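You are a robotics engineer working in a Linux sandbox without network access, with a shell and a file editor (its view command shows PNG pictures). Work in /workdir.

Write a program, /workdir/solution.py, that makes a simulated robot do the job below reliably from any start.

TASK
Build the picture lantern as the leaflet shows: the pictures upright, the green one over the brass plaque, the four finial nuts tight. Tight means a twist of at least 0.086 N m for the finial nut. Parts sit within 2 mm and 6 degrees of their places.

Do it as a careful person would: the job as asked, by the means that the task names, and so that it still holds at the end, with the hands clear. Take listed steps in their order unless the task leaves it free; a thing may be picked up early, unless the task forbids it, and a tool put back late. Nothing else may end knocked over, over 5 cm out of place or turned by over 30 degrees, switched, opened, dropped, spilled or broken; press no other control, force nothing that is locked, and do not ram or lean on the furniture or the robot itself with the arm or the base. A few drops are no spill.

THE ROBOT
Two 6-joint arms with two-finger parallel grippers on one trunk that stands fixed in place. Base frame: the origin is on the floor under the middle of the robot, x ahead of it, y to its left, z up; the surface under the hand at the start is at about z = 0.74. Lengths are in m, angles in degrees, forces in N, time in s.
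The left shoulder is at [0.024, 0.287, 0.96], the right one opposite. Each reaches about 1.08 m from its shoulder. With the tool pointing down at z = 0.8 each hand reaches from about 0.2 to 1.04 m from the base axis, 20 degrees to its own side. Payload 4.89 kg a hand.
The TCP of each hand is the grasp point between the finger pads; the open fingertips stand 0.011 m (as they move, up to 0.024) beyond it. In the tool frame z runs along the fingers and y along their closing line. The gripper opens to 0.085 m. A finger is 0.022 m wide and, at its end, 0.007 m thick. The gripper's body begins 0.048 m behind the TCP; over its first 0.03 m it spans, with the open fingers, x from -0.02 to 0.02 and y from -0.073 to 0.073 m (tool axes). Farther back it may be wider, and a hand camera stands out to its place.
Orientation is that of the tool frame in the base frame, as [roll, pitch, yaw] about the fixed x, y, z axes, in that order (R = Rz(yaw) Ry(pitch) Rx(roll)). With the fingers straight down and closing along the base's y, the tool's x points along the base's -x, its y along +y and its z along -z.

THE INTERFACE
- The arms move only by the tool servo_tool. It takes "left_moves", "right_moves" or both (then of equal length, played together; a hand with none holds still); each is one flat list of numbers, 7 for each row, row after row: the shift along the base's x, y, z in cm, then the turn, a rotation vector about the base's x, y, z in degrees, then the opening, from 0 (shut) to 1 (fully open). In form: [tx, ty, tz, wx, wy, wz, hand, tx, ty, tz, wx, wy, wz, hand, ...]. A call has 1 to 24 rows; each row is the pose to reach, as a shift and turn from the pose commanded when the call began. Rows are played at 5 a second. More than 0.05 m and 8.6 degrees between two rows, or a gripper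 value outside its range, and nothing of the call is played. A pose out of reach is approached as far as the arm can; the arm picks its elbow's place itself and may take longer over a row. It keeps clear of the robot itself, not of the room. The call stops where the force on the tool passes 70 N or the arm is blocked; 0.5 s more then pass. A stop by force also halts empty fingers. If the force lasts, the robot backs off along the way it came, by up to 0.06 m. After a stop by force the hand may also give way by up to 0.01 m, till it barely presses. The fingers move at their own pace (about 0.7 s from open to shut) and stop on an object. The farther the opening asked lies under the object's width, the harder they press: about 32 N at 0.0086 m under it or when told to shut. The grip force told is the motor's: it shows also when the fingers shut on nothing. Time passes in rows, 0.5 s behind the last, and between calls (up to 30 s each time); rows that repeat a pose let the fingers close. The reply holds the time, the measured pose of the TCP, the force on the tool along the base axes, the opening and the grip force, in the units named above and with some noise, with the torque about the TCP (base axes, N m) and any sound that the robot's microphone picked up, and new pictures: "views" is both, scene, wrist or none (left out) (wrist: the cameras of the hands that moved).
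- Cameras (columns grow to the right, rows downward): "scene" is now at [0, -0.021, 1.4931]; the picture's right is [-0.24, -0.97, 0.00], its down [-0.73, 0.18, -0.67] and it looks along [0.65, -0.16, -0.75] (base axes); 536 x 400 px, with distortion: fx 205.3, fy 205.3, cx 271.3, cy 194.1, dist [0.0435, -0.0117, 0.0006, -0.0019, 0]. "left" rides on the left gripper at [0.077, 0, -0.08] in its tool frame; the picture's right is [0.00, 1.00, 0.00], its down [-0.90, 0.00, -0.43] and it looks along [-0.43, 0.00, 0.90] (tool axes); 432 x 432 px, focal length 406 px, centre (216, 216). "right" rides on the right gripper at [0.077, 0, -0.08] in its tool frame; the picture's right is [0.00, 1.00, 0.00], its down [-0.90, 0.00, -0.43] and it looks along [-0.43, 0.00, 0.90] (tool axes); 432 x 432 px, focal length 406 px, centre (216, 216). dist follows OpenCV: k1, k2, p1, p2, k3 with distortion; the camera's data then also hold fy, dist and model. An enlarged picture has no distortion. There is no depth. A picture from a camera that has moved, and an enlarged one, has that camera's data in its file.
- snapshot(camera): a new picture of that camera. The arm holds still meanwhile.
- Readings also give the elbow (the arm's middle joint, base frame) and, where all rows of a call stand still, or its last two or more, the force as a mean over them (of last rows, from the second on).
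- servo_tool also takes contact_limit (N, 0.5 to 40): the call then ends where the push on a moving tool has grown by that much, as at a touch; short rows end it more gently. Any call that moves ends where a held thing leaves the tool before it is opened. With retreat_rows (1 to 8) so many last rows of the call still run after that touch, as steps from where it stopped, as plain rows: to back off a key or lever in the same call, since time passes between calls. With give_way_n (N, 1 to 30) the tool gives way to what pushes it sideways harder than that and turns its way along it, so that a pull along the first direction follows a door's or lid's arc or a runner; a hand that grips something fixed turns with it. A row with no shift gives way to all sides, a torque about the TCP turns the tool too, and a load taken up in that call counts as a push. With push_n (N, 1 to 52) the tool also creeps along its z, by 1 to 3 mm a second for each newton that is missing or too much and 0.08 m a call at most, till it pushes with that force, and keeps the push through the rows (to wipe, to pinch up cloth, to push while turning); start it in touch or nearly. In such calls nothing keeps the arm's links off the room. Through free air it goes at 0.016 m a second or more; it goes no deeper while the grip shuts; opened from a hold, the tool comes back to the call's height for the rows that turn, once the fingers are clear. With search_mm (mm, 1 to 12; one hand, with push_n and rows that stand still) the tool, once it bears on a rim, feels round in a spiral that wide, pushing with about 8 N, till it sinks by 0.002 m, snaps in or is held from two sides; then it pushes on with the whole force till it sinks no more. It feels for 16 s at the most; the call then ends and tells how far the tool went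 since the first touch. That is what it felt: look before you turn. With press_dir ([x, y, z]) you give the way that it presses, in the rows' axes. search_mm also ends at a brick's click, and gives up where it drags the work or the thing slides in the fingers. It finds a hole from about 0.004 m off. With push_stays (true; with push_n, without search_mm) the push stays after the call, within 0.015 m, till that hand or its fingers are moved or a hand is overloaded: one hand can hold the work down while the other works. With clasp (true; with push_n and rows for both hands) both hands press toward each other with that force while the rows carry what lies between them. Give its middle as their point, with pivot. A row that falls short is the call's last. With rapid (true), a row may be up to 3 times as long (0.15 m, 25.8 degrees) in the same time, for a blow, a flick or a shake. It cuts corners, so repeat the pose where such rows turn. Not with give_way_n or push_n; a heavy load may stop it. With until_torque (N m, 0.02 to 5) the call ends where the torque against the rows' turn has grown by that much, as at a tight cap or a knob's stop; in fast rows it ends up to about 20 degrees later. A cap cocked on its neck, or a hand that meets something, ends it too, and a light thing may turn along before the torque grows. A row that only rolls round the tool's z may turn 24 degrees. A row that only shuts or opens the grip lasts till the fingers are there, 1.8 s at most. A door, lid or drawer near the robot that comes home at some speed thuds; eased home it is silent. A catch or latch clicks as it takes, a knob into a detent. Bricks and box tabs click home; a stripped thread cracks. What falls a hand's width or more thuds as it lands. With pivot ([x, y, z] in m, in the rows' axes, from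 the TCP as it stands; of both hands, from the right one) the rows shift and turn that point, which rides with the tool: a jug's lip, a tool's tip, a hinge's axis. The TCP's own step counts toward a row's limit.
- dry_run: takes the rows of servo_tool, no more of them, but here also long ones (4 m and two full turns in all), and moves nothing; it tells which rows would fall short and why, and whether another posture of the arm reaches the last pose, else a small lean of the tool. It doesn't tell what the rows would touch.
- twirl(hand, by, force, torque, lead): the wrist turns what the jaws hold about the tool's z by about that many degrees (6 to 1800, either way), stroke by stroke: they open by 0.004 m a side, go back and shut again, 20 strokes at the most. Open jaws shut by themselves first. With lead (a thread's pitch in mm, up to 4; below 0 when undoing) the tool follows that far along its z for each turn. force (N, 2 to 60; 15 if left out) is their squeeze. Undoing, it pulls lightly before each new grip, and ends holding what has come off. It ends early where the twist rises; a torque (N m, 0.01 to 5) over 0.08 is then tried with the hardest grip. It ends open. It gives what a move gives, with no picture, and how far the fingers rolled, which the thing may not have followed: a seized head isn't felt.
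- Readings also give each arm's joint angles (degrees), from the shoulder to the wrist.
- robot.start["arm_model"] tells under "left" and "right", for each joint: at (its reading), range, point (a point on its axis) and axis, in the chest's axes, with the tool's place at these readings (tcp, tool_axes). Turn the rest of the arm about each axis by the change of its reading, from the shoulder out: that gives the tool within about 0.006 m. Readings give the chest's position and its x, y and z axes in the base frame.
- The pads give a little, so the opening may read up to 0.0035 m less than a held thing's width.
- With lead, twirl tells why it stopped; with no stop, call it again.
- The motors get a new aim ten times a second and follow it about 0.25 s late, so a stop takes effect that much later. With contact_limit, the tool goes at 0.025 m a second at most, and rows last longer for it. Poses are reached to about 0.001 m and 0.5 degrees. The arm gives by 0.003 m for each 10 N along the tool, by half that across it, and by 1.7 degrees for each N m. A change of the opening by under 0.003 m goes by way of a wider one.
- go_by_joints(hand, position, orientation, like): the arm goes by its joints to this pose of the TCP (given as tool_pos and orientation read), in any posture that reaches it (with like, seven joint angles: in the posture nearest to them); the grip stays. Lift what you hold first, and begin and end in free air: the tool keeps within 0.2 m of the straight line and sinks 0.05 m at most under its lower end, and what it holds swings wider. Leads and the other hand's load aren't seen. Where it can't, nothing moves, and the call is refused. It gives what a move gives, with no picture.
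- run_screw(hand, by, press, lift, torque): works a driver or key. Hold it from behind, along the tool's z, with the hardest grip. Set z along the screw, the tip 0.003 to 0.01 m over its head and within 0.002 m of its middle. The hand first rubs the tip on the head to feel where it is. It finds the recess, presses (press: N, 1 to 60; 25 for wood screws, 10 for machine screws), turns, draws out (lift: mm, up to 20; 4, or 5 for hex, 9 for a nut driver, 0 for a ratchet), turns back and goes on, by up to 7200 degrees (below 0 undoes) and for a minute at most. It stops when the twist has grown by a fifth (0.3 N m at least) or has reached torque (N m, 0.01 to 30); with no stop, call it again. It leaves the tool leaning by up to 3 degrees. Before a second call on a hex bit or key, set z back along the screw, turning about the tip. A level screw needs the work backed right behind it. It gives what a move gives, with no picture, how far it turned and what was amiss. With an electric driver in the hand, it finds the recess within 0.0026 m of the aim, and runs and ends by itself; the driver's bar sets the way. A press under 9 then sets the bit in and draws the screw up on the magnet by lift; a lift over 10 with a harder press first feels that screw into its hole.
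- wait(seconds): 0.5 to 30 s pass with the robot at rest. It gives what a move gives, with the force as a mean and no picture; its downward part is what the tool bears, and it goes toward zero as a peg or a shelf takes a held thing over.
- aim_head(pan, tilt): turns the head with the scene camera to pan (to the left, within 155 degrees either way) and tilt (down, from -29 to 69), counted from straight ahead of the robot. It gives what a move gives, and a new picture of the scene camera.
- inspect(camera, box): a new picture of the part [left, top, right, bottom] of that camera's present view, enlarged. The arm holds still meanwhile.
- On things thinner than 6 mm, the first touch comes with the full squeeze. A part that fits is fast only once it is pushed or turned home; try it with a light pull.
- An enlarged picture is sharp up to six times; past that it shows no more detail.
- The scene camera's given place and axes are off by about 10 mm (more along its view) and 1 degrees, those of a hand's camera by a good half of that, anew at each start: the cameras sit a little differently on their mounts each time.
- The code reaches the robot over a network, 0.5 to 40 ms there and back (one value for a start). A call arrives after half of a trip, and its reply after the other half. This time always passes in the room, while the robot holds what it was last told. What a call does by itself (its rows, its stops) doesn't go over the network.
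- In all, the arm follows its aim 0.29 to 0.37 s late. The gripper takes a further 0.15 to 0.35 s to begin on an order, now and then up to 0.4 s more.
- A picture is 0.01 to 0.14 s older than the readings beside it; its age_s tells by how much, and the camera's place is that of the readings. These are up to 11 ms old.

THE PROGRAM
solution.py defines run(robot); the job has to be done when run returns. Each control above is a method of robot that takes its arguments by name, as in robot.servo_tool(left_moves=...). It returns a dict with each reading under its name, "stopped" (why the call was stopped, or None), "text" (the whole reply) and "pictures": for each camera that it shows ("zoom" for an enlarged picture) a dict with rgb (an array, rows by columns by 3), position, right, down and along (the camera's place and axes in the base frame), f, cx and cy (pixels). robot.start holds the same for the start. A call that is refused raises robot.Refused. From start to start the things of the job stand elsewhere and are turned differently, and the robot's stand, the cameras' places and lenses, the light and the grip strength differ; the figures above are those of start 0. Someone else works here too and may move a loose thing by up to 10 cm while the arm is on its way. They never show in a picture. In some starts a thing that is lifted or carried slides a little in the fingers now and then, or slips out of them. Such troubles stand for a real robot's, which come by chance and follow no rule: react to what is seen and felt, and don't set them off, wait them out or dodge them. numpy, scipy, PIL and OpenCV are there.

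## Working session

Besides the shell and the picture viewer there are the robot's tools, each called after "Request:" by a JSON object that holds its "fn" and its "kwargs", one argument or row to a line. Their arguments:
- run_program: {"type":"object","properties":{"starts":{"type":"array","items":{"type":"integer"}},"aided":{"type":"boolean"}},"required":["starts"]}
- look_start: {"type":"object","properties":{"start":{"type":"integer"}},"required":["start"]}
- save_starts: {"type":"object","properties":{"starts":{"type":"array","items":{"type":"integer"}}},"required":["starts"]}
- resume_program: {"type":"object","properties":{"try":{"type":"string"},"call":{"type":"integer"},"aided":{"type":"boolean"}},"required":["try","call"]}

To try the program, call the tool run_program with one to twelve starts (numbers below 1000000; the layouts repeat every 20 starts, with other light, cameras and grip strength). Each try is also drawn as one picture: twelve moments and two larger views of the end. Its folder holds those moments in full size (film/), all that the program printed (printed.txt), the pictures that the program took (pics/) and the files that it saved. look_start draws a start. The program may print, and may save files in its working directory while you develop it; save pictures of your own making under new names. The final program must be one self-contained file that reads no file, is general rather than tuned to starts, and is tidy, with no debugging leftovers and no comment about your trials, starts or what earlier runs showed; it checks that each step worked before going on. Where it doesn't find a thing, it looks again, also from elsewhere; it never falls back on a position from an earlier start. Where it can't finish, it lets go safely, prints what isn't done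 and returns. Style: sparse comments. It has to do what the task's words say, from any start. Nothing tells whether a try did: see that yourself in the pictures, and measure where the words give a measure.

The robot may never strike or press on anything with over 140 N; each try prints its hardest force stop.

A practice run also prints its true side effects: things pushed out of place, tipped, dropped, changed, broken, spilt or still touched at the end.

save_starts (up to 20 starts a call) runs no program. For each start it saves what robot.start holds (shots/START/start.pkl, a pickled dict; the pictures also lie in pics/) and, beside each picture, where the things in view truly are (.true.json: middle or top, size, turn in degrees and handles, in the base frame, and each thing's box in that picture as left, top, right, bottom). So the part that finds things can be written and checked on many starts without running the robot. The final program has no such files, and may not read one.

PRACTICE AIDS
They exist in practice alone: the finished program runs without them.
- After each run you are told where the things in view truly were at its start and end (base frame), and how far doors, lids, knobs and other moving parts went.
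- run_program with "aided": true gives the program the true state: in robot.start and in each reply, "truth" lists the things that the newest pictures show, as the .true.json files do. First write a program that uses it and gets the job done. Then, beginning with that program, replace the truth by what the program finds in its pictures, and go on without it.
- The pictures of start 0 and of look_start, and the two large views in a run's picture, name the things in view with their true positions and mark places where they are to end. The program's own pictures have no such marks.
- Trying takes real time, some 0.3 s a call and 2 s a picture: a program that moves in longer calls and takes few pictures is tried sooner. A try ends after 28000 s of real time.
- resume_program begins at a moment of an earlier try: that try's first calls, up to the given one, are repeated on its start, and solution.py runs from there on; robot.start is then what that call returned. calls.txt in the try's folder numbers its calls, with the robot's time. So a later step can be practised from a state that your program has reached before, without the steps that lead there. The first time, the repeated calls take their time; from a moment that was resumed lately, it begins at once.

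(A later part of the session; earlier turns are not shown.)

```bash
cd /workdir && cat dev/p1_geom.py dev/p2_view.py
```

```text
"""Builds the picture lantern with two arms, guided by edge models fitted to the hand cameras' pictures."""
from collections import namedtuple
from functools import cached_property, lru_cache

import cv2
import numpy as np
from scipy.optimize import least_squares
from scipy.spatial.transform import Rotation

MM = 1e-3
UP = np.array([0.0, 0.0, 1.0])


# ---------------------------------------------------------------- poses (4 x 4 matrices)

def pose(position=(0, 0, 0), rotation=None):
    T = np.eye(4)
    T[:3, 3] = position
    if rotation is not None:
        T[:3, :3] = rotation
    return T


def shift(x=0.0, y=0.0, z=0.0):
    return pose((x, y, z))


def turn(axis, degrees):
    return pose(rotation=Rotation.from_euler(axis, degrees, degrees=True).as_matrix())


def twist(six):
    return pose(six[:3], Rotation.from_rotvec(six[3:]).as_matrix())


def untwist(T):
    return np.r_[T[:3, 3], Rotation.from_matrix(T[:3, :3]).as_rotvec()]


def inv(T):
    return pose(-T[:3, :3].T @ T[:3, 3], T[:3, :3].T)


def apply(T, points):
    return np.asarray(points, float) @ T[:3, :3].T + T[:3, 3]


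def unit(v):
    v = np.asarray(v, float)
    return v / np.maximum(np.linalg.norm(v, axis=-1, keepdims=True), 1e-12)


def wrap(degrees, period=360.0):
    return (degrees + period / 2) % period - period / 2


def yaw_of(T):
    return np.degrees(np.arctan2(T[1, 0], T[0, 0]))


def tilt_of(T):
    return np.degrees(np.arccos(np.clip(T[2, 2], -1, 1)))


def standing(position, yaw=0.0):
    return pose(position) @ turn('z', yaw)


def gap(A, B):
    """Distance (m) and angle (degrees) between two poses."""
    d = untwist(inv(A) @ B)
    return np.linalg.norm(d[:3]), np.degrees(np.linalg.norm(d[3:]))


# ---------------------------------------------------------------- shapes of the parts (built in mm)

class Shape:
    """Edges with the normals of their two faces, and convex solids that hide what lies behind them."""

    def __init__(self):
        self.edges = np.zeros((0, 13))
        self.solids = []

    def lines(self, a, b, normal1, normal2, crease):
        columns = [np.broadcast_to(c, np.shape(a)) for c in (a * MM, b * MM, normal1, normal2)]
        self.edges = np.vstack([self.edges, np.column_stack(columns + [np.full(len(a), crease)])])
        return self

    def rim(self, outline, z):
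        loop = np.c_[outline, np.full(len(outline), z)]
        return self.lines(loop, np.roll(loop, -1, 0), UP, UP, True)

    def loft(self, rings, creases=(), foot=True, solid=True):
        """A skin over rings of (outline, z), from the bottom up."""
        loops = [np.c_[outline, np.full(len(outline), z)] for outline, z in rings]
        faces = [-UP] + [unit(np.cross(np.roll(a, -1, 0) - a, b - a)) for a, b in zip(loops, loops[1:])] + [UP]
        for k, loop in enumerate(loops):
            if k or foot:
                self.lines(loop, np.roll(loop, -1, 0), faces[k], faces[k + 1], k in creases)
            if k:
                self.lines(loops[k - 1], loop, np.roll(faces[k], 1, 0), faces[k], False)
        if solid:
            for (low, z0), (high, z1) in zip(rings, rings[1:]):
                every = max(1, len(low) // 12) if len(low) > 20 else 1
                if z1 > z0:
                    self.solid(low[::every], z0, z1, high[::every])
        return self

    def solid(self, low, z0, z1, high=None):
        high = np.c_[low if high is None else high, np.full(len(low), z1)] * MM
        low = np.c_[low, np.full(len(low), z0)] * MM
        normals = unit(np.cross(np.roll(low, -1, 0) - low, high - low))
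        planes = np.vstack([np.c_[normals, np.sum(normals * low, 1)], [0, 0, 1, z1 * MM], [0, 0, -1, -z0 * MM]])
        self.solids.append((planes, np.vstack([low, high])))
        return self

    def prism(self, outline, z0, z1, foot=True):
        return self.loft([(outline, z0), (outline, z1)], creases=(1,), foot=foot)

    def lathe(self, profile, at=(0, 0), sides=36, **options):
        return self.loft([(circle(radius, at, sides), z) for radius, z in profile], **options)

    def add(self, other, T):
        R = T[:3, :3]
        a, b, n1, n2, crease = np.split(other.edges, [3, 6, 9, 12], 1)
        self.edges = np.vstack([self.edges, np.c_[apply(T, a), apply(T, b), n1 @ R.T, n2 @ R.T, crease]])
        for planes, corners in other.solids:
            normals = planes[:, :3] @ R.T
            self.solids.append((np.c_[normals, planes[:, 3] + normals @ T[:3, 3]], apply(T, corners)))
        return self

    @property
    def corners(self):
        return np.vstack([corners for _, corners in self.solids])

    def distance(self, points):
        """How far outside the solids each point lies, at the least."""
        return np.min([np.max(points @ planes[:, :3].T - planes[:, 3], 1) for planes, _ in self.solids], 0)

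    @cached_property
    def filling(self):
        """Points scattered through the solids, more of them toward the outside."""
        low, high = self.corners.min(0), self.corners.max(0)
        points = low + (high - low) * (0.02 + 0.96 * np.random.default_rng(0).beta(0.6, 0.6, (3000, 3)))
        return points[self.distance(points) < 0]

    @cached_property
    def frame(self):
        """Points along the solids' edges and across their faces."""
        points = []
        for _, corners in self.solids:
            low, high = corners.reshape(2, -1, 3)
            for up in np.linspace(0, 1, int(np.linalg.norm(high - low, axis=1).max() / 0.008) + 2):
                loop = low + up * (high - low)
                for a, b in zip(loop, np.roll(loop, -1, 0)):
                    points.append(np.linspace(a, b, int(np.linalg.norm(b - a) / 0.008) + 1, endpoint=False))
        return np.vstack(points)


QUADRANTS = np.array([[1, 1], [-1, 1], [-1, -1], [1, -1]])


def circle(radius, at=(0, 0), sides=32):
    angles = np.arange(sides) * 2 * np.pi / sides
    return np.c_[np.cos(angles), np.sin(angles)] * radius + at


def oblong(length, width, at=(0, 0), rounding=0.0):
    corners = QUADRANTS * [length / 2 - rounding, width / 2 - rounding] + at
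    if not rounding:
        return corners
    arcs = np.radians(90 * np.arange(4)[:, None] + np.linspace(0, 90, 4))
    return (corners[:, None] + rounding * np.stack([np.cos(arcs), np.sin(arcs)], -1)).reshape(-1, 2)


RODS = QUADRANTS * 40.0
DECK, WELL_FLOOR, POCKET_FLOOR, EAVES, ROOF_TOP, ROD_TOP = 20.0, 16.0, 16.0, 104.0, 109.6, 119.0
POST_LENGTH, PANEL_WIDTH, PANEL_HEIGHT, PANEL_THICKNESS = 88.0, 69.0, 83.0, 3.8


def base_shape():
    shape = Shape().prism(oblong(112, 112, rounding=6), 0, DECK, foot=False).rim(circle(19.35), DECK)
    for rod in RODS:
        shape.rim(oblong(18.6, 18.6, rod), DECK)
        shape.lathe([(2.3, POCKET_FLOOR), (2.3, 108), (2.5, 108), (2.5, ROD_TOP - 0.9), (1.6, ROD_TOP)], rod, 12)
    return shape


def post_shape():
    def section(half):
        side = np.array([[half, -half], [half, -2.3], [5, -2.3], [5, 2.3], [half, 2.3]])
        return np.vstack([side @ np.linalg.matrix_power([[0, 1], [-1, 0]], k) for k in range(4)])

    rings = [(section(8.2), 0), (section(8.95), 1.5), (section(8.95), POST_LENGTH - 1.5), (section(8.2), POST_LENGTH)]
    shape = Shape().loft(rings, creases=(3,), solid=False).rim(circle(2.95, sides=16), POST_LENGTH)
    shape.solid(oblong(10, 10), 0, POST_LENGTH)
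    for k, quadrant in enumerate(QUADRANTS):
        shape.solid(oblong(6.65, 6.65, quadrant * 5.625), 1, POST_LENGTH - 1)
        lips = np.array([[8.95, -2.3, 2], [8.95, 2.3, 2]])
        shape.add(Shape().lines(lips, lips + (POST_LENGTH - 4) * UP, (1, 0, 0), (1, 0, 0), True), turn('z', 90 * k))
    return shape


def panel_shape():
    half, cut = PANEL_WIDTH / 2, 2.0
    face = np.array([[half - cut, 0], [half, cut], [half, PANEL_HEIGHT], [-half, PANEL_HEIGHT], [-half, cut], [cut - half, 0]])
    sheet = Shape().loft([(face, -PANEL_THICKNESS / 2), (face, PANEL_THICKNESS / 2)], creases=(0, 1))
    sheet.edges[-len(face):, 12] = True
    return Shape().add(sheet, turn('x', 90))


def roof_shape():
    thickness = ROOF_TOP - EAVES
    shape = Shape().prism(oblong(108, 108, rounding=6), 0, thickness, foot=False).rim(circle(32.5), thickness)
    for rod in RODS:
        shape.rim(circle(2.95, rod, 16), thickness)
    shape.solid(circle(32, sides=12), thickness, 14, circle(10, sides=12))
    return shape.lathe([(9, 14), (9, 36.3), (5.7, 40)], sides=24, creases=(2,), foot=False)


def rack_shape():
    shape = Shape().prism(oblong(60, 210), 0, 5, foot=False)
    for slot in RACK_SLOTS:
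        shape.solid(oblong(54, 17, (0, slot)), 5, 24)
    return shape


RACK_SLOTS = (np.arange(4) - 1.5) * 52.5
BOARD_PEGS = (np.arange(4) - 1.5) * 45.0
RACK_FLOOR, BOARD_TOP = 5.0, 8.0
SHAPES = {
    'base': base_shape(),
    'light': Shape().lathe([(17.9, 0), (18.9, 1), (18.9, 15), (17, 17.2)], creases=(3,))
                    .lathe([(2.9, 17.2), (5, 24), (0.9, 36.2)], sides=12),
    'tube': Shape().lathe([(23, 0), (23, 60)], creases=(1,)).rim(circle(19.6), 60),
    'post': post_shape(),
    'panel': panel_shape(),
    'roof': roof_shape(),
    'nut': Shape().lathe([(8.85, 0), (8.9, 13.9), (7.55, 19), (3.15, 23.7), (2, 25)], sides=24),
    'rack': rack_shape(),
    'board': Shape().prism(oblong(50, 180), 0, BOARD_TOP, foot=False),
    'leaflet': Shape().loft([(oblong(300, 422), 0), (oblong(2, 422), 260)], creases=(1,)),
}


def fingertip(width):
    """How far beyond the TCP the fingers end at that opening (both in mm)."""
    return np.sqrt(57 ** 2 - (width / 2 - 5.5) ** 2) - 33


@lru_cache(maxsize=64)
def finger_shape(width):
    shape, half, tip = Shape(), width / 2, fingertip(width)
    for side in (1, -1):
        shape.solid(oblong(23, 8, (0, side * (half + 3.5))), tip - 40, tip)
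        shape.solid(oblong(17, 14, (0, side * (half + 7))), tip - 40, tip - 6)
        shape.solid(oblong(40, 72, (0, side * 36)), -80, tip - 38, oblong(32, 33, (0, side * (half + 15.5))))
    return shape


HAND_BODY = (Shape().solid(oblong(40, 86), -100, -47, oblong(36, 44)).solid(circle(40, sides=8), -200, -100)
             .solid(circle(65, sides=8), -310, -185).solid(oblong(26, 34, (-42, 0)), -120, -81)
             .solid(oblong(66, 30, (69, 0)), -125, -80))


# ---------------------------------------------------------------- pictures and edge fitting

class View:
    """One picture; mount is the correction to the place that its camera reports."""

    def __init__(self, picture, mount=None):
        self.rgb = np.asarray(picture['rgb'], np.float32)
        self.smooth = cv2.GaussianBlur(self.rgb, (0, 0), 0.7)
        self.size = np.array(self.rgb.shape[1::-1])
        self.f = picture['f']
        self.centre = np.array([picture['cx'], picture['cy']]) - 0.5
        axes = np.column_stack([picture['right'], picture['down'], picture['along']])
        self.reported = pose(picture['position'], Rotation.from_matrix(axes).as_matrix())
        self.mount = np.eye(4) if mount is None else mount
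        self.blind = None
        self.arm = self.tool = self.fingers = None

    @property
    def camera(self):
        return self.reported @ self.mount

    def project(self, points):
        local = apply(inv(self.camera), points)
        return self.centre + self.f * local[..., :2] / np.maximum(local[..., 2:], 1e-3)

    def at_height(self, pixels, z):
        flat = (np.asarray(pixels, float) - self.centre) / self.f
        ray = np.concatenate([flat, np.ones_like(flat[..., :1])], -1) @ self.camera[:3, :3].T
        eye = self.camera[:3, 3]
        return eye + ray * (z - eye[2]) / np.minimum(ray[..., 2:], -1e-3)

    def shows(self, pixels, margin=3):
        inside = np.all((pixels >= margin) & (pixels <= self.size - 1 - margin), -1)
        if self.blind is not None:
            column, row = np.clip(pixels, 0, self.size - 1).astype(int).T
            inside &= self.blind[row, column].T == 0
        return inside

    def sample(self, pixels, image=None):
        image = self.smooth if image is None else image
        flat = np.asarray(pixels, np.float32).reshape(-1, 2)
        padded = np.resize(flat, (len(flat) // 256 + 1, 256, 2))
        values = cv2.remap(image, padded, None, cv2.INTER_LINEAR, borderMode=cv2.BORDER_REPLICATE)
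        return values.reshape((-1,) + image.shape[2:])[:len(flat)].reshape(np.shape(pixels)[:-1] + image.shape[2:])

    def footprint(self, shape, T, grow=0):
        """A mask of the pixels that the shape covers."""
        mask = np.zeros(self.rgb.shape[:2], np.uint8)
        for _, corners in shape.solids:
            pixels = np.clip(self.project(apply(T, corners)), -8000, 8000)
            cv2.fillConvexPoly(mask, cv2.convexHull(np.round(pixels).astype(np.int32)), 1)
        kernel = np.ones((2 * abs(grow) + 1,) * 2, np.uint8)
        return cv2.dilate(mask, kernel) if grow >= 0 else cv2.erode(mask, kernel)

    def motion(self, points, frame):
        """How the points' pixels move with a small shift and turn in that frame: points x 2 x 6."""
        x, y, z = apply(inv(self.camera), points).T
        slope = np.array([[z, 0 * z, -x], [0 * z, z, -y]]).transpose(2, 0, 1) * (self.f / z ** 2)[:, None, None]
        slope = slope @ self.camera[:3, :3].T @ frame[:3, :3]
        return np.concatenate([slope, np.cross(apply(inv(frame), points)[:, None], slope)], 2)

    @cached_property
    def edge_maps(self):
        """Edge strength across each of eight directions, for three degrees of tolerance."""
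        dx, dy = (cv2.Sobel(self.smooth, cv2.CV_32F, a, 1 - a, ksize=1) for a in (1, 0))
        xx, xy, yy = (np.sum(a * b, 2) for a, b in ((dx, dx), (dx, dy), (dy, dy)))
        strength = np.minimum(np.sqrt(xx + yy) / (self.smooth.mean(2) + 60) / 0.2, 1)
        direction = np.arctan2(2 * xy, xx - yy) / 2
        sharp = [(strength * np.cos(direction - k * np.pi / 8) ** 6).astype(np.float32) for k in range(8)]
        maps = []
        for radius in (4, 2, 0):
            disc = cv2.getStructuringElement(cv2.MORPH_ELLIPSE, (2 * radius + 1,) * 2)
            layers = [cv2.GaussianBlur(cv2.dilate(layer, disc), (0, 0), 0.5 + radius / 2) for layer in sharp]
            maps.append(np.pad(layers, ((0, 0), (1, 1), (1, 1)), constant_values=0.15))
        return maps


def hidden(points, eye, shape, grow):
    """Which points the shape's solids, grown by that much, hide from the eye; all in the shape's frame."""
    covered = np.zeros(len(points), bool)
    for planes, _ in shape.solids:
        start = points @ planes[:, :3].T - planes[:, 3] - grow
        rate = planes[:, :3] @ eye - planes[:, 3] - grow - start
        cross = -start / np.where(np.abs(rate) < 1e-12, 1e-12, rate)
        covered |= np.max(np.where(rate < 0, cross, 0), 1) < np.min(np.where(rate >= 0, cross, 1), 1)
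    return covered


def in_sight(view, points, others, grow=0.7 * MM):
    seen = view.shows(view.project(points))
    for other, place in others:
        back = inv(place)
        seen[seen] = ~hidden(apply(back, points[seen]), apply(back, view.camera[:3, 3]), other, grow)
    return seen


def visible_edges(view, shape, T, others=(), spacing=4.0):
    """Points on the edges that the view shows, their pixels and the edges' normals there."""
    eye = apply(inv(T), view.camera[:3, 3])
    a, b, n1, n2, crease = np.split(shape.edges, [3, 6, 9, 12], 1)
    toward = unit(eye - (a + b) / 2)
    c1, c2 = np.sum(n1 * toward, 1), np.sum(n2 * toward, 1)
    keep = (c1 * c2 < 0) | ((crease[:, 0] > 0) & (np.minimum(c1, c2) > 0.12))
    a, b = a[keep], b[keep]
    lengths = np.minimum(np.linalg.norm(view.project(apply(T, b)) - view.project(apply(T, a)), axis=1), 600)
    ends = np.cumsum(lengths)
    marks = np.arange(spacing / 2, lengths.sum() - 1e-6, spacing)
    index = np.searchsorted(ends, marks)
    along = (b - a)[index]
    local = b[index] - along * ((ends[index] - marks) / lengths[index])[:, None]
    points = apply(T, local)
    pixels = view.project(points)
    tangents = unit(view.project(apply(T, local + 1e-4 * unit(along))) - pixels)
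    seen = ~hidden(local, eye, shape, -0.15 * MM) & in_sight(view, points, others)
    return points[seen], pixels[seen], (tangents @ [[0, 1], [-1, 0]])[seen]


def find_edges(view, pixels, normals, reach):
    """Offsets to the likeliest edge along each normal, with weights (0 where there is none)."""
    steps = np.arange(-reach - 2, reach + 3)
    tangents = normals @ [[0, 1], [-1, 0]]
    line = pixels[:, None] + steps[None, :, None] * normals[:, None]
    profile = sum(view.sample(line + side * tangents[:, None]) for side in (-1.5, 0, 1.5)) / 3
    change = np.linalg.norm(profile[:, 2:] - profile[:, :-2], axis=2)
    left, middle, right, steps = change[:, :-2], change[:, 1:-1], change[:, 2:], steps[2:-2]
    strength = middle / (profile[:, 2:-2].mean(2) + 60)
    peaks = (middle >= left) & (middle > right) & (strength > 0.035)
    merit = np.where(peaks, np.minimum(strength, 0.35) * np.exp(-0.5 * (steps / (0.7 * reach)) ** 2), 0)
    pick = np.arange(len(pixels)), np.argmax(merit, 1)
    left, middle, right = left[pick], middle[pick], right[pick]
    offset = steps[pick[1]] + 0.5 * (right - left) / np.maximum(2 * middle - left - right, 1e-6)
    found = merit[pick] > 0
    return np.where(found, offset, 0), np.where(found, np.minimum(strength[pick] / 0.15, 1), 0)


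Fit = namedtuple('Fit', 'T score count')


def freedom(x=0.0, y=0.0, z=0.0, about_x=0.0, about_y=0.0, about_z=0.0):
    """How far a pose may be off, given in mm and degrees."""
    return np.maximum(np.r_[np.multiply([x, y, z], MM), np.radians([about_x, about_y, about_z])], 1e-6)


def refine(views, shape, T, free, others=(), frame=None, reaches=(3, 2, 2), start=None, calibrate=False):
    """The pose near T whose edges lie on the pictured ones; with calibrate, the views' mount is fitted too."""
    frame = T if frame is None else frame
    x = np.zeros(6) if start is None else start.copy()
    mount = freedom(*[20] * 3, *[2] * 3) if calibrate else freedom() / 100
    drift = np.repeat([1e-3] + [1e-3 if calibrate else 0.12 for _ in views[1:]], 2) * MM
    stiffness = 1 / np.r_[free, mount, drift] ** 2
    score, offset = 0.0, []
    for reach in reaches:
        moved = frame @ twist(x)
        rows = []
        for k, view in enumerate(views):
            points, pixels, normals = visible_edges(view, shape, moved @ inv(frame) @ T, others)
            if len(points):
                own = -np.einsum('pi,pij->pj', normals, view.motion(points, view.camera))
                rows.append(np.c_[np.einsum('pi,pij->pj', normals, view.motion(points, moved)), own,
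                                  np.kron(np.eye(len(views))[k], own[:, :2]), np.transpose(find_edges(view, pixels, normals, reach))])
        if not rows:
            return Fit(T, 0.0, 0)
        rows = np.vstack(rows)
        J, offset, trust = rows[:, :-2], rows[:, -2], rows[:, -1]
        step = np.zeros(len(stiffness))
        for _ in range(6):
            weight = trust / (1 + ((offset - J @ step) / (0.25 * reach)) ** 2)
            pull = J.T @ (weight * offset) - stiffness * np.r_[x, np.zeros(len(step) - 6)]
            step = np.linalg.solve(J.T @ (J * weight[:, None]) + np.diag(stiffness), pull)
        x = untwist(twist(x) @ twist(step[:6]))
        if calibrate:
            for view in views:
                view.mount = view.mount @ twist(step[6:12])
        score = np.mean(trust * np.exp(-0.5 * ((offset - J @ step) / 0.8) ** 2))
    return Fit(frame @ twist(x) @ inv(frame) @ T, score, len(offset))


def search(views, shape, T, free, others=(), frame=None, tries=4):
    """Like refine, but first tries poses all over the range that free allows."""
    frame = T if frame is None else frame
    random = np.random.default_rng(0)
    samples = []
    for view in views:
        points, pixels, normals = visible_edges(view, shape, T, others)
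        every = slice(None, None, len(points) * len(views) // 260 + 1)
        layer = np.round(np.arctan2(normals[:, 1], normals[:, 0]) * 8 / np.pi).astype(int) % 8
        if len(points):
            samples.append((view, pixels[every], view.motion(points[every], frame), layer[every]))
    if not samples:
        return Fit(T, 0.0, 0)

    def merit(xs, level):
        total = 0
        for view, pixels, slopes, layer in samples:
            at = (xs @ slopes.reshape(-1, 6).T).reshape(len(xs), -1, 2) + pixels + 1.5
            at = np.clip(at, 0, view.size + 1).astype(np.int32)
            total = total + view.edge_maps[level][layer, at[..., 1], at[..., 0]].sum(1)
        return total

    slopes = np.concatenate([sample[2] for sample in samples]).reshape(-1, 6)
    metric = np.linalg.cholesky(2 * slopes.T @ slopes / len(slopes) + np.diag(1 / free ** 2))
    xs = random.uniform(-1, 1, (5000, 6)) * free
    for level, scatter, keep in ((0, 4, 60), (0, 2.5, 50), (1, 1.5, 40), (1, 1, 30), (2, 0.6, 20), (2, 0, tries)):
        xs = xs[np.argsort(-merit(xs, level))[:1200]]
        spots, best = xs @ metric, []
        while len(xs) and len(best) < keep:
            best.append(xs[0])
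            apart = np.linalg.norm(spots - spots[0], axis=1) > max(scatter, 1.5)
            xs, spots = xs[apart], spots[apart]
        best = np.array(best)
        jitter = scatter * 0.6 * random.normal(size=(len(best) * 40, 6)) @ np.linalg.inv(metric)
        xs = np.vstack([best, np.clip(np.repeat(best, 40, 0) + jitter, -1.1 * free, 1.1 * free)])
    return max((refine(views, shape, T, free, others, frame, start=x) for x in best), key=lambda fit: fit.score)
```

```bash
cd /workdir && cat dev/p3_find.py dev/lib.py tmp/f1.py tmp/p.py; cat tmp/layouts.txt | head -80
```

```text
# ---------------------------------------------------------------- finding things by colour and outline

def colours(view):
    """Masks of the things' colours, judged against the blue of the table."""
    bluish = view.smooth[view.smooth[..., 2] > 1.12 * view.smooth[..., 0] + 2]
    table = np.median(bluish, 0) if len(bluish) > 2000 else np.array([90.0, 107.0, 125.0])
    red, green, blue = np.log(view.smooth / table + 0.04).transpose(2, 0, 1)
    warm, lush = red - blue - 0.38, green - (red + blue) / 2
    return {
        'brown': (warm > 0) & (lush < -0.02) & (green < 0.3),
        'white': (np.abs(warm - 0.06) < 0.16) & (np.abs(lush) < 0.04) & (green > -0.15),
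        'cream': (warm > 0.05) & (lush > 0.008) & (lush < 0.02 + 0.25 * warm) & (warm < 0.7) | (green < -1.2) & (lush > -0.03),
        'brass': (warm > 0.42) & (lush > 0.13 * warm) & (lush < 0.45 * warm),
        'yellow': (warm > 0.2) & (lush > 0.33 * warm) & (lush < 0.56 * warm),
        'green': (warm > -0.15) & (lush > 0.07) & (lush > 0.56 * warm),
        'orange': (warm > 0.4) & (lush < 0.19 * warm) & ((lush > -0.03) | (warm > 0.65)),
        'blue': (warm < -0.13) & ((lush + 0.13 * warm > -0.027) | (warm < -0.54)),
        'any': (warm > -0.16) | (lush + 0.13 * warm > -0.027) | (warm < -0.54),
    }


class Thing:
    def __init__(self, kind, colour, T):
        self.kind, self.colour, self.T = kind, colour, T
        self.shape = SHAPES[kind]

    def __str__(self):
        return f'{self.colour} {self.kind}' if self.kind == 'panel' else self.kind


class Survey:
    """Views of the table in which things are found one by one; what is found is then left out of them."""

    def __init__(self, views, table):
        self.views, self.table = views, table
        self.colours = [colours(view) for view in views]
        for view in views:
            view.blind = view.footprint(view.fingers, view.tool, 6)
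        self.open = [1 - view.blind for view in views]
        self.taken = []

    def take(self, shape, T):
        self.taken.append((shape, T))
        for view, mask in zip(self.views, self.open):
            mask &= 1 - view.footprint(shape, T, 2)

    def votes(self, points, colour):
        """In how many views each point has that colour, and in how many it is seen."""
        hits, seen = np.zeros((2,) + points.shape[:-1])
        for view, masks, mask in zip(self.views, self.colours, self.open):
            column, row = np.moveaxis(np.clip(view.project(points) + 1.5, 0, view.size + 1).astype(np.int32), -1, 0)
            verdict = np.pad(mask * (1 + masks[colour]), 1)[row, column]
            hits, seen = hits + (verdict == 2), seen + (verdict > 0)
        return hits, seen

    def guesses(self, inner, outer, colour, count, swing=np.pi):
        """Places on the table at which the inner points have the colour and the outer ones have not."""
        random = np.random.default_rng(0)
        inner, outer = inner + self.table * UP, outer + self.table * UP
        points = np.vstack([inner, outer])
        radius = np.linalg.norm(inner[:, :2], axis=1).max()

        def placed(xs, local):
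            flat = (local[..., 0] + 1j * local[..., 1]) * np.exp(1j * xs[..., 2]) + xs[..., 0] + 1j * xs[..., 1]
            return np.stack([flat.real, flat.imag, local[..., 2] + 0 * flat.real], -1)

        def merit(xs):
            hits, seen = self.votes(placed(xs[:, None], points), colour)
            inside, outside = (np.s_[:, :len(inner)], np.s_[:, len(inner):])
            return ((2 * hits - seen)[inside].sum(1) / (seen[inside].sum(1) + 60)
                    - hits[outside].sum(1) / (seen[outside].sum(1) + 30) + 1) / 2

        seeds = []
        for view, masks, mask in zip(self.views, self.colours, self.open):
            patches, labels = cv2.connectedComponents(cv2.morphologyEx(mask * masks[colour], cv2.MORPH_OPEN, np.ones((2, 2))))
            pixels = np.argwhere(labels)
            weights = np.bincount(labels.ravel())[labels[labels > 0]] ** -0.5
            if len(pixels):
                pixels = random.choice(pixels[:, ::-1], min(500, 2 * len(pixels)), p=weights / weights.sum())
                local = random.choice(inner, len(pixels))
                xs = np.c_[np.zeros((len(pixels), 2)), random.uniform(-swing, swing, len(pixels))]
                xs[:, :2] = (view.at_height(pixels, local[:, 2:]) - placed(xs, local))[:, :2]
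                seeds.append(xs)
        if not seeds:
            return []
        xs = np.vstack(seeds)
        for scatter in (0.3, 0.2, 0.1, 0.05, 0.03, 0):
            merits, best = merit(xs), []
            while merits.max() > 0.3 and len(best) < (3 * count + 10 if scatter else count):
                best.append(xs[np.argmax(merits)])
                merits[np.linalg.norm(xs[:, :2] - best[-1][:2], axis=1) < max(0.3 * radius, 0.014 * (scatter <= 0.1))] = 0
            if not best:
                return []
            xs = np.vstack([best, np.repeat(best, 30, 0) + random.normal(size=(30 * len(best), 3)) * scatter * np.array([radius, radius, 0.6 * swing])])
        return [standing((x, y, self.table), np.degrees(yaw)) for x, y, yaw in best]

    def confirm(self, shape, T, colour, free):
        """The edge fit near T in the views that show the place best, scored by edges and colour together."""
        points = apply(T, shape.filling[:200])
        shares = np.array([in_sight(view, points, self.taken).mean() for view in self.views])
        views = [self.views[k] for k in np.argsort(-shares)[:3] if shares[k] > 0.7 * shares.max()]
        fit = search(views, shape, T, free, self.taken, standing(points.mean(0), yaw_of(T)), tries=2)
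        return Fit(fit.T, fit.score * np.sqrt(self.share(shape, fit.T, colour)) * min(1, fit.count / 12), fit.count)

    def share(self, shape, T, colour):
        hits, seen = self.votes(apply(T, shape.filling[:200]), colour)
        return hits.sum() / (seen.sum() + 40)

    def accept(self, kind, colour, fits, count, least=0.38):
        shape, found = SHAPES[kind], []
        for fit in sorted(fits, key=lambda fit: -fit.score):
            points = apply(fit.T, shape.filling[:200])
            vacant = all(np.mean(other.distance(apply(inv(T), points)) < 0) < 0.35 for other, T in self.taken)
            if fit.score > least and vacant and len(found) < count:
                found.append(Thing(kind, colour, fit.T))
                found[-1].score = fit.score  #dbg
                self.take(shape, fit.T)
        return found

    def find(self, kind, colour, count=1, slack=5, rest=np.eye(4)):
        shape = SHAPES[kind]
        if not count:
            return []
        guesses = self.guesses(apply(rest, shape.filling[:80]), ring_round(shape, rest), colour, count + 2)
        fits = [self.confirm(shape, T @ rest, colour, freedom(slack, slack, 0.5, 0, 0, 8)) for T in guesses]
        return self.accept(kind, colour, fits, count)

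    def find_leaflet(self):
        """Goes by the sheet's foot, which faces the robot."""
        shape, along = SHAPES['leaflet'], np.linspace(-0.205, 0.205, 40)
        inner = np.vstack([np.c_[np.full(40, 0.58 * z - 0.15), along, np.full(40, z)] for z in (0.006, 0.025)])
        outer = np.vstack([np.c_[np.full(40, -0.158), along, np.zeros(40)], inner[[0, 39, 40, 79] * 3] * (1, 1.08, 1)])
        guesses = [T for T in self.guesses(inner, outer, 'white', 6, swing=0.4) if T[0, 3] > 0.6]
        fits = [self.confirm(shape, T, 'white', freedom(12, 40, 0, 0, 0, 3)) for T in guesses[:3]]
        return self.accept('leaflet', 'white', fits, 1, least=0.2)

    def find_holder(self, holder):
        """The rack or the board with the parts that stand in it."""
        shape = SHAPES[holder]
        kind, places, height, tints = HOLDERS[holder]
        best = 0, []
        for T in self.guesses(shape.filling[:80], ring_round(shape), 'any', 3):
            fit = self.confirm(shape, T, 'any', freedom(6, 6, 0.5, 0, 0, 3))
            slots = [fit.T @ shift(0, place * MM, height * MM) for place in places]
            filled = sum(max(self.share(SHAPES[kind], slot, tint) for tint in tints) for slot in slots)
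            best = max(best, (fit.score + 0.1 * filled, fit, slots), key=lambda entry: entry[0])
        if best[0] < 0.4:
            return []
        _, fit, slots = best
        found = [Thing(holder, 'grey', fit.T)]
        found[0].score = fit.score  #dbg
        free = freedom(3, 2, 0.5, 2, 0, 3)
        for slot in slots:
            tint = max(tints, key=lambda tint: self.share(SHAPES[kind], slot, tint))
            found += self.accept(kind, tint, [self.confirm(SHAPES[kind], slot, tint, free)], 1)
        self.take(shape, fit.T)
        return found


HOLDERS = {'rack': ('panel', RACK_SLOTS, RACK_FLOOR, ('blue', 'orange', 'yellow', 'green')),
           'board': ('post', BOARD_PEGS, BOARD_TOP, ('brown',))}


def ring_round(shape, rest=np.eye(4)):
    around = circle(1, sides=64)
    outline = apply(rest, shape.corners)[:, :2]
    ring = outline[np.argmax(around @ outline.T, 1)] + 0.008 * around
    along = np.cumsum(np.linalg.norm(ring - np.roll(ring, 1, 0), axis=1))
    x, y = (np.interp(np.arange(40) / 40 * along[-1], along, column, period=along[-1]) for column in ring.T)
    return np.c_[x, y, np.full(40, 0.002)]
import glob,pickle,sys,time
for _f in sorted(glob.glob('/workdir/dev/p[0-9]_*.py')): exec(compile(open(_f).read(),_f,'exec'))
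np.set_printoptions(precision=3,suppress=True,linewidth=170)
def overlay(view,items,scale=2,reach=0,others=()):
    im=cv2.resize(view.rgb.astype(np.uint8),None,fx=scale,fy=scale,interpolation=cv2.INTER_CUBIC)
    for sh,T in items:
        P,px,n=visible_edges(view,sh,T,others)
        for p in px: cv2.circle(im,tuple(np.round(((p+0.5)*scale-0.5)*16).astype(int)),12,(0,255,0),-1,cv2.LINE_AA,4)
    return im
def tile(ims,out='/workdir/tmp/a.png',cols=2):
    h=max(i.shape[0] for i in ims);w=max(i.shape[1] for i in ims)
    I=[np.pad(i,((0,h-i.shape[0]),(0,w-i.shape[1]),(0,0))) for i in ims]
    while len(I)%cols: I.append(I[0]*0)
    cv2.imwrite(out,np.vstack([np.hstack(I[i:i+cols]) for i in range(0,len(I),cols)])[:,:,::-1])
def load_views(path):
    out=[]
    f=open(path,'rb'); D=[]
    while True:
        try: d=pickle.load(f)
        except EOFError: break
        D+=d if isinstance(d,list) else [d]
    for d in D:
        v=View(dict(rgb=d['rgb'],f=d['f'],cx=d['centre'][0]+.5,cy=d['centre'][1]+.5,right=d['reported'][:3,0],down=d['reported'][:3,1],along=d['reported'][:3,2],position=d['reported'][:3,3]),d['mount'])
        v.tool=d['tool']; v.d=d; v.tag=d['tag']; out.append(v)
        v.others=[]
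        for so,T in d.get('others',()):
            sh=Shape(); sh.solids=so; v.others.append((sh,T))
        v.items=[(SHAPES[k],T) for k,T in d.get('items',())]
    return out
def fmt(T):
    return '%s mm %s deg' % (np.round(T[:3, 3] * 1000, 2), np.round(Rotation.from_matrix(T[:3, :3]).as_euler('xyz', degrees=True), 2))

def show(V,cols=4,scale=1,marks=True):
    ims=[]
    for v in V:
        im=overlay(v,v.items if marks else [],scale,others=v.others); cv2.putText(im,v.tag,(5,15),0,0.5,(255,255,0),1); ims.append(im)
    tile(ims,cols=cols)
def last(): return sorted(glob.glob('/workdir/runs/*'))[-1]
exec(open('/workdir/dev/lib.py').read())
N={'lantern base':'base','battery tea light':'light','diffuser tube':'tube','corner post':'post','lantern roof':'roof','finial nut':'nut','peg board':'board','panel rack':'rack','summer panel':'yellow panel','winter panel':'blue panel','spring panel':'green panel','autumn panel':'orange panel'}
def true_pose(t):
    T = standing((t['centre'][0], t['centre'][1], t['foot_top_z'][0]), t['yaw'])
    if t['name'] in('peg board','panel rack'): T=T@turn('z',90)
    return T @ shift(y=0.001) if t['name'] == 'lantern base' else T
M=pickle.load(open('tmp/survey_mounts.pkl','rb')); VV=[]
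for s in map(int,sys.argv[1:]):
    W=load_views('runs/017_start%d/views.pkl'%s); ms,uniq=M[s]
    for i,v in enumerate(W): v.mount=ms[i//4]; v.fingers=finger_shape(85)
    t0=time.time(); S=Survey(W,0.74)
    F=S.find_leaflet()+S.find('base','brown')+S.find('roof','brown')+S.find_holder('rack')+S.find_holder('board')+S.find('tube','cream')+S.find('light','white')+S.find('nut','brass',4)
    line=[]
    for t in F:
        tr=[true_pose(u) for u in uniq if N.get(u['name'])==str(t)]
        e=min([np.linalg.norm((t.T-X)[:3,3])*1000 for X in tr]+[999])
        line.append('%s %.2f%s'%(str(t).split()[0],getattr(t,'score',0),'(%.0f)'%e if 2.5<e<999 else ''))
    print(s,len(F),'%.0fs'%(time.time()-t0),' '.join(l for l in line if '(' in l or 'leaf' in l or 'rack' in l),F[0].T[:2,3],round(yaw_of(F[0].T)))
    for v in W: v.items=S.taken
    VV+=[W[2],W[6]]
tile([cv2.resize(overlay(v,v.items,1),(340,340)) for v in VV],cols=5)
exec(open('/workdir/dev/lib.py').read())
def log(*a): pass
def report_stock(j): pass
M=pickle.load(open('tmp/survey_mounts.pkl','rb'))
class R: start=pickle.load(open('shots/0/start.pkl','rb'))
for s in map(int,sys.argv[1:]):
    job=Job(R); W=load_views('runs/017_start%d/views.pkl'%s); ms,uniq=M[s]
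    for a,m in zip(job.arms,ms): a.mount=m
    for i,v in enumerate(W): v.arm=job.arms[i//4]; v.fingers=finger_shape(85)
    t0=time.time(); job.take_stock(W); t1=time.time(); out=[]
    ty=[t['yaw'] for t in uniq if t['name']=='lantern base'][0]
    for step in STEPS:
        while goals:=[g for g in step if g not in job.built]:
            p=job.choose(goals)
            if p is None: out.append('NONE'); job.built.append(goals[0]); continue
            out.append('%s%s %.1f %.0f/%.0f%s'%(str(p.part)[:3],p.arm.name[0].upper(),p.cost,heading(p.part.T@p.hold),heading(job.base@p.seat@p.hold),'*' if tilt_of(p.hold)<175 else ''))
            job.built.append(p.goal); job.things.remove(p.part)
    print(s,'yawerr %.0f'%wrap(yaw_of(job.base)-ty),'%.0f+%.0fs'%(t1-t0,time.time()-t1),', '.join(out))
print([(str(t),t.T[:2,3]) for t in job.things])
for t in job.things:
    if t.kind=='nut':
        for u in job.things+[Thing('base','',job.base)]:
            if u is not t: print(u,[round(clearance(t.T@pointing((0,0,0.027),y),31.8,apply(u.T,u.shape.frame))*1000) for y in range(0,360,30)])
        print([heading(t.T@pointing((0,0,0.027),y)).round() for y in range(0,360,30)])
== 0 [0.5399, 0.1506, 1.0396] [0.6054, -0.3319, 0.9898] [-13.7, 48.3]
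    lantern base [0.696, -0.139, 0.799] [0.112, 0.114, 0.119] 6.0 0 [0.74, 0.859]
    battery tea light [0.736, -0.007, 0.758] [0.038, 0.038, 0.036] 159.0 0 [0.74, 0.776]
    diffuser tube [0.695, -0.279, 0.77] [0.046, 0.046, 0.06] -143.0 0 [0.74, 0.8]
    corner post [0.809, -0.29, 0.792] [0.018, 0.018, 0.088] -104.0 0 [0.748, 0.836]
    corner post [0.798, -0.334, 0.792] [0.018, 0.018, 0.088] -104.0 0 [0.748, 0.836]
    corner post [0.787, -0.378, 0.792] [0.018, 0.018, 0.088] -104.0 0 [0.748, 0.836]
    corner post [0.776, -0.421, 0.792] [0.018, 0.018, 0.088] -104.0 0 [0.748, 0.836]
    spring panel [0.747, 0.137, 0.786] [0.069, 0.004, 0.083] 0.0 2 [0.745, 0.828]
    summer panel [0.747, 0.241, 0.786] [0.069, 0.004, 0.083] 0.0 2 [0.745, 0.828]
    autumn panel [0.746, 0.085, 0.786] [0.069, 0.004, 0.083] 0.0 2 [0.745, 0.828]
    winter panel [0.747, 0.192, 0.786] [0.069, 0.004, 0.083] 0.0 2 [0.745, 0.828]
    lantern roof [0.66, -0.456, 0.76] [0.108, 0.108, 0.04] 75.0 0 [0.74, 0.78]
    finial nut [0.823, 0.057, 0.752] [0.018, 0.018, 0.025] 150.0 0 [0.74, 0.765]
    finial nut [0.55, 0.245, 0.752] [0.018, 0.018, 0.025] 144.0 0 [0.74, 0.765]
    finial nut [0.605, 0.112, 0.752] [0.018, 0.018, 0.025] 136.0 0 [0.74, 0.765]
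    peg board [0.792, -0.356, 0.755] [0.18, 0.05, 0.03] -104.0 0 [0.74, 0.77]
== 1 [0.546, 0.1271, 1.0059] [0.6883, -0.3786, 1.0446] [-7.6, 50.7]
    lantern base [0.501, 0.025, 0.799] [0.112, 0.114, 0.119] 18.0 0 [0.74, 0.859]
    battery tea light [0.514, -0.212, 0.758] [0.038, 0.038, 0.036] -57.0 0 [0.74, 0.776]
    diffuser tube [0.667, -0.215, 0.77] [0.046, 0.046, 0.06] -124.0 0 [0.74, 0.8]
    corner post [0.727, -0.298, 0.792] [0.018, 0.018, 0.088] -80.0 0 [0.748, 0.836]
    corner post [0.735, -0.342, 0.792] [0.018, 0.018, 0.088] -80.0 0 [0.748, 0.836]
    corner post [0.743, -0.386, 0.792] [0.018, 0.018, 0.088] -80.0 0 [0.748, 0.836]
    corner post [0.751, -0.431, 0.792] [0.018, 0.018, 0.088] -80.0 0 [0.748, 0.836]
    spring panel [0.558, 0.204, 0.786] [0.069, 0.004, 0.083] 7.0 2 [0.745, 0.828]
    summer panel [0.545, 0.307, 0.786] [0.069, 0.004, 0.083] 7.0 2 [0.745, 0.828]
    autumn panel [0.565, 0.152, 0.786] [0.069, 0.004, 0.083] 7.0 2 [0.745, 0.828]
    winter panel [0.551, 0.258, 0.786] [0.069, 0.004, 0.083] 7.0 2 [0.745, 0.828]
    lantern roof [0.599, -0.396, 0.76] [0.108, 0.108, 0.04] -13.0 0 [0.74, 0.78]
    finial nut [0.393, -0.128, 0.752] [0.018, 0.018, 0.025] -69.0 0 [0.74, 0.765]
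    finial nut [0.639, -0.047, 0.752] [0.018, 0.018, 0.025] 118.0 0 [0.74, 0.765]
    finial nut [0.52, -0.082, 0.752] [0.018, 0.018, 0.025] -171.0 0 [0.74, 0.765]
    finial nut [0.683, -0.084, 0.752] [0.018, 0.018, 0.025] -60.0 0 [0.74, 0.765]
== 2 [0.5211, 0.207, 1.0034] [0.517, -0.2161, 1.0492] [3.6, 48.1]
    lantern base [0.79, 0.007, 0.799] [0.112, 0.114, 0.119] -130.0 0 [0.74, 0.859]
    battery tea light [0.606, -0.236, 0.758] [0.038, 0.038, 0.036] -120.0 0 [0.74, 0.776]
    diffuser tube [0.511, -0.129, 0.77] [0.046, 0.046, 0.06] -135.0 0 [0.74, 0.8]
    corner post [0.817, -0.201, 0.792] [0.018, 0.018, 0.088] -89.0 0 [0.748, 0.836]
    corner post [0.817, -0.246, 0.792] [0.018, 0.018, 0.088] -89.0 0 [0.748, 0.836]
    corner post [0.817, -0.291, 0.792] [0.018, 0.018, 0.088] -89.0 0 [0.748, 0.836]
    corner post [0.818, -0.336, 0.792] [0.018, 0.018, 0.088] -89.0 0 [0.748, 0.836]
    spring panel [0.83, 0.284, 0.786] [0.069, 0.004, 0.083] 18.0 2 [0.745, 0.828]
    autumn panel [0.845, 0.235, 0.786] [0.069, 0.004, 0.083] 18.0 2 [0.745, 0.828]
    winter panel [0.813, 0.336, 0.786] [0.069, 0.004, 0.083] 18.0 2 [0.745, 0.828]
    lantern roof [0.705, -0.194, 0.76] [0.108, 0.108, 0.04] -91.0 0 [0.74, 0.78]
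    finial nut [0.514, -0.066, 0.752] [0.018, 0.018, 0.025] 15.0 0 [0.74, 0.765]
    finial nut [0.633, 0.191, 0.752] [0.018, 0.018, 0.025] -111.0 0 [0.74, 0.765]
    finial nut [0.665, 0.072, 0.752] [0.018, 0.018, 0.025] -154.0 0 [0.74, 0.765]
    finial nut [0.651, 0.26, 0.752] [0.018, 0.018, 0.025] 38.0 0 [0.74, 0.765]
    panel rack [0.821, 0.31, 0.752] [0.21, 0.06, 0.024] -72.0 0 [0.74, 0.764]
== 3 [0.6782, 0.2416, 0.9866] [0.5143, -0.2225, 1.0215] [0.8, 47.7]
    lantern base [0.69, -0.014, 0.799] [0.112, 0.114, 0.119] 88.0 0 [0.74, 0.859]
    battery tea light [0.536, -0.031, 0.758] [0.038, 0.038, 0.036] -147.0 0 [0.74, 0.776]
    diffuser tube [0.649, -0.371, 0.77] [0.046, 0.046, 0.06] -135.0 0 [0.74, 0.8]
    corner post [0.839, -0.255, 0.792] [0.018, 0.018, 0.088] -100.0 0 [0.748, 0.836]
    corner post [0.831, -0.299, 0.792] [0.018, 0.018, 0.088] -100.0 0 [0.748, 0.836]
    corner post [0.823, -0.344, 0.792] [0.018, 0.018, 0.088] -100.0 0 [0.748, 0.836]
    corner post [0.815, -0.388, 0.792] [0.018, 0.018, 0.088] -100.0 0 [0.748, 0.836]
    spring panel [0.654, 0.158, 0.786] [0.069, 0.004, 0.083] -6.0 2 [0.745, 0.828]
    summer panel [0.664, 0.261, 0.786] [0.069, 0.004, 0.083] -6.0 2 [0.745, 0.828]
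    autumn panel [0.649, 0.106, 0.786] [0.069, 0.004, 0.083] -6.0 2 [0.745, 0.828]
    winter panel [0.66, 0.212, 0.786] [0.069, 0.004, 0.083] -6.0 2 [0.745, 0.828]
    lantern roof [0.635, -0.232, 0.76] [0.108, 0.108, 0.04] -157.0 0 [0.74, 0.78]
    finial nut [0.78, -0.144, 0.752] [0.018, 0.018, 0.025] 108.0 0 [0.74, 0.765]
    finial nut [0.764, 0.283, 0.752] [0.018, 0.018, 0.025] 57.0 0 [0.74, 0.765]
    finial nut [0.531, 0.128, 0.752] [0.018, 0.018, 0.025] -119.0 0 [0.74, 0.765]
    finial nut [0.705, 0.421, 0.752] [0.018, 0.018, 0.025] 65.0 0 [0.74, 0.765]
== 4 [0.5152, 0.3959, 0.9912] [0.6061, -0.1787, 1.0047] [5.7, 47.6]
    lantern base [0.731, 0.134, 0.799] [0.112, 0.114, 0.119] -33.0 0 [0.74, 0.859]
    battery tea light [0.565, 0.182, 0.758] [0.038, 0.038, 0.036] -35.0 0 [0.74, 0.776]
    diffuser tube [0.628, -0.009, 0.77] [0.046, 0.046, 0.06] 56.0 0 [0.74, 0.8]
    corner post [0.792, -0.103, 0.792] [0.018, 0.018, 0.088] -88.0 0 [0.748, 0.836]
    corner post [0.794, -0.148, 0.792] [0.018, 0.018, 0.088] -88.0 0 [0.748, 0.836]
    corner post [0.796, -0.193, 0.792] [0.018, 0.018, 0.088] -88.0 0 [0.748, 0.836]
    corner post [0.797, -0.238, 0.792] [0.018, 0.018, 0.088] -88.0 0 [0.748, 0.836]
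    spring panel [0.699, 0.324, 0.786] [0.069, 0.004, 0.083] -27.0 2 [0.745, 0.828]
    summer panel [0.746, 0.417, 0.786] [0.069, 0.004, 0.083] -27.0 2 [0.745, 0.828]
    autumn panel [0.675, 0.278, 0.786] [0.069, 0.004, 0.083] -27.0 2 [0.745, 0.828]
    winter panel [0.723, 0.373, 0.786] [0.069, 0.004, 0.083] -27.0 2 [0.745, 0.828]
```

```bash
cd /workdir && grep -v "^   base by\|^calib" runs/018_start109/log.txt | awk '/PLAN brown roof/{f=1} f' | cut -c1-420
```

```text
(no output)
```

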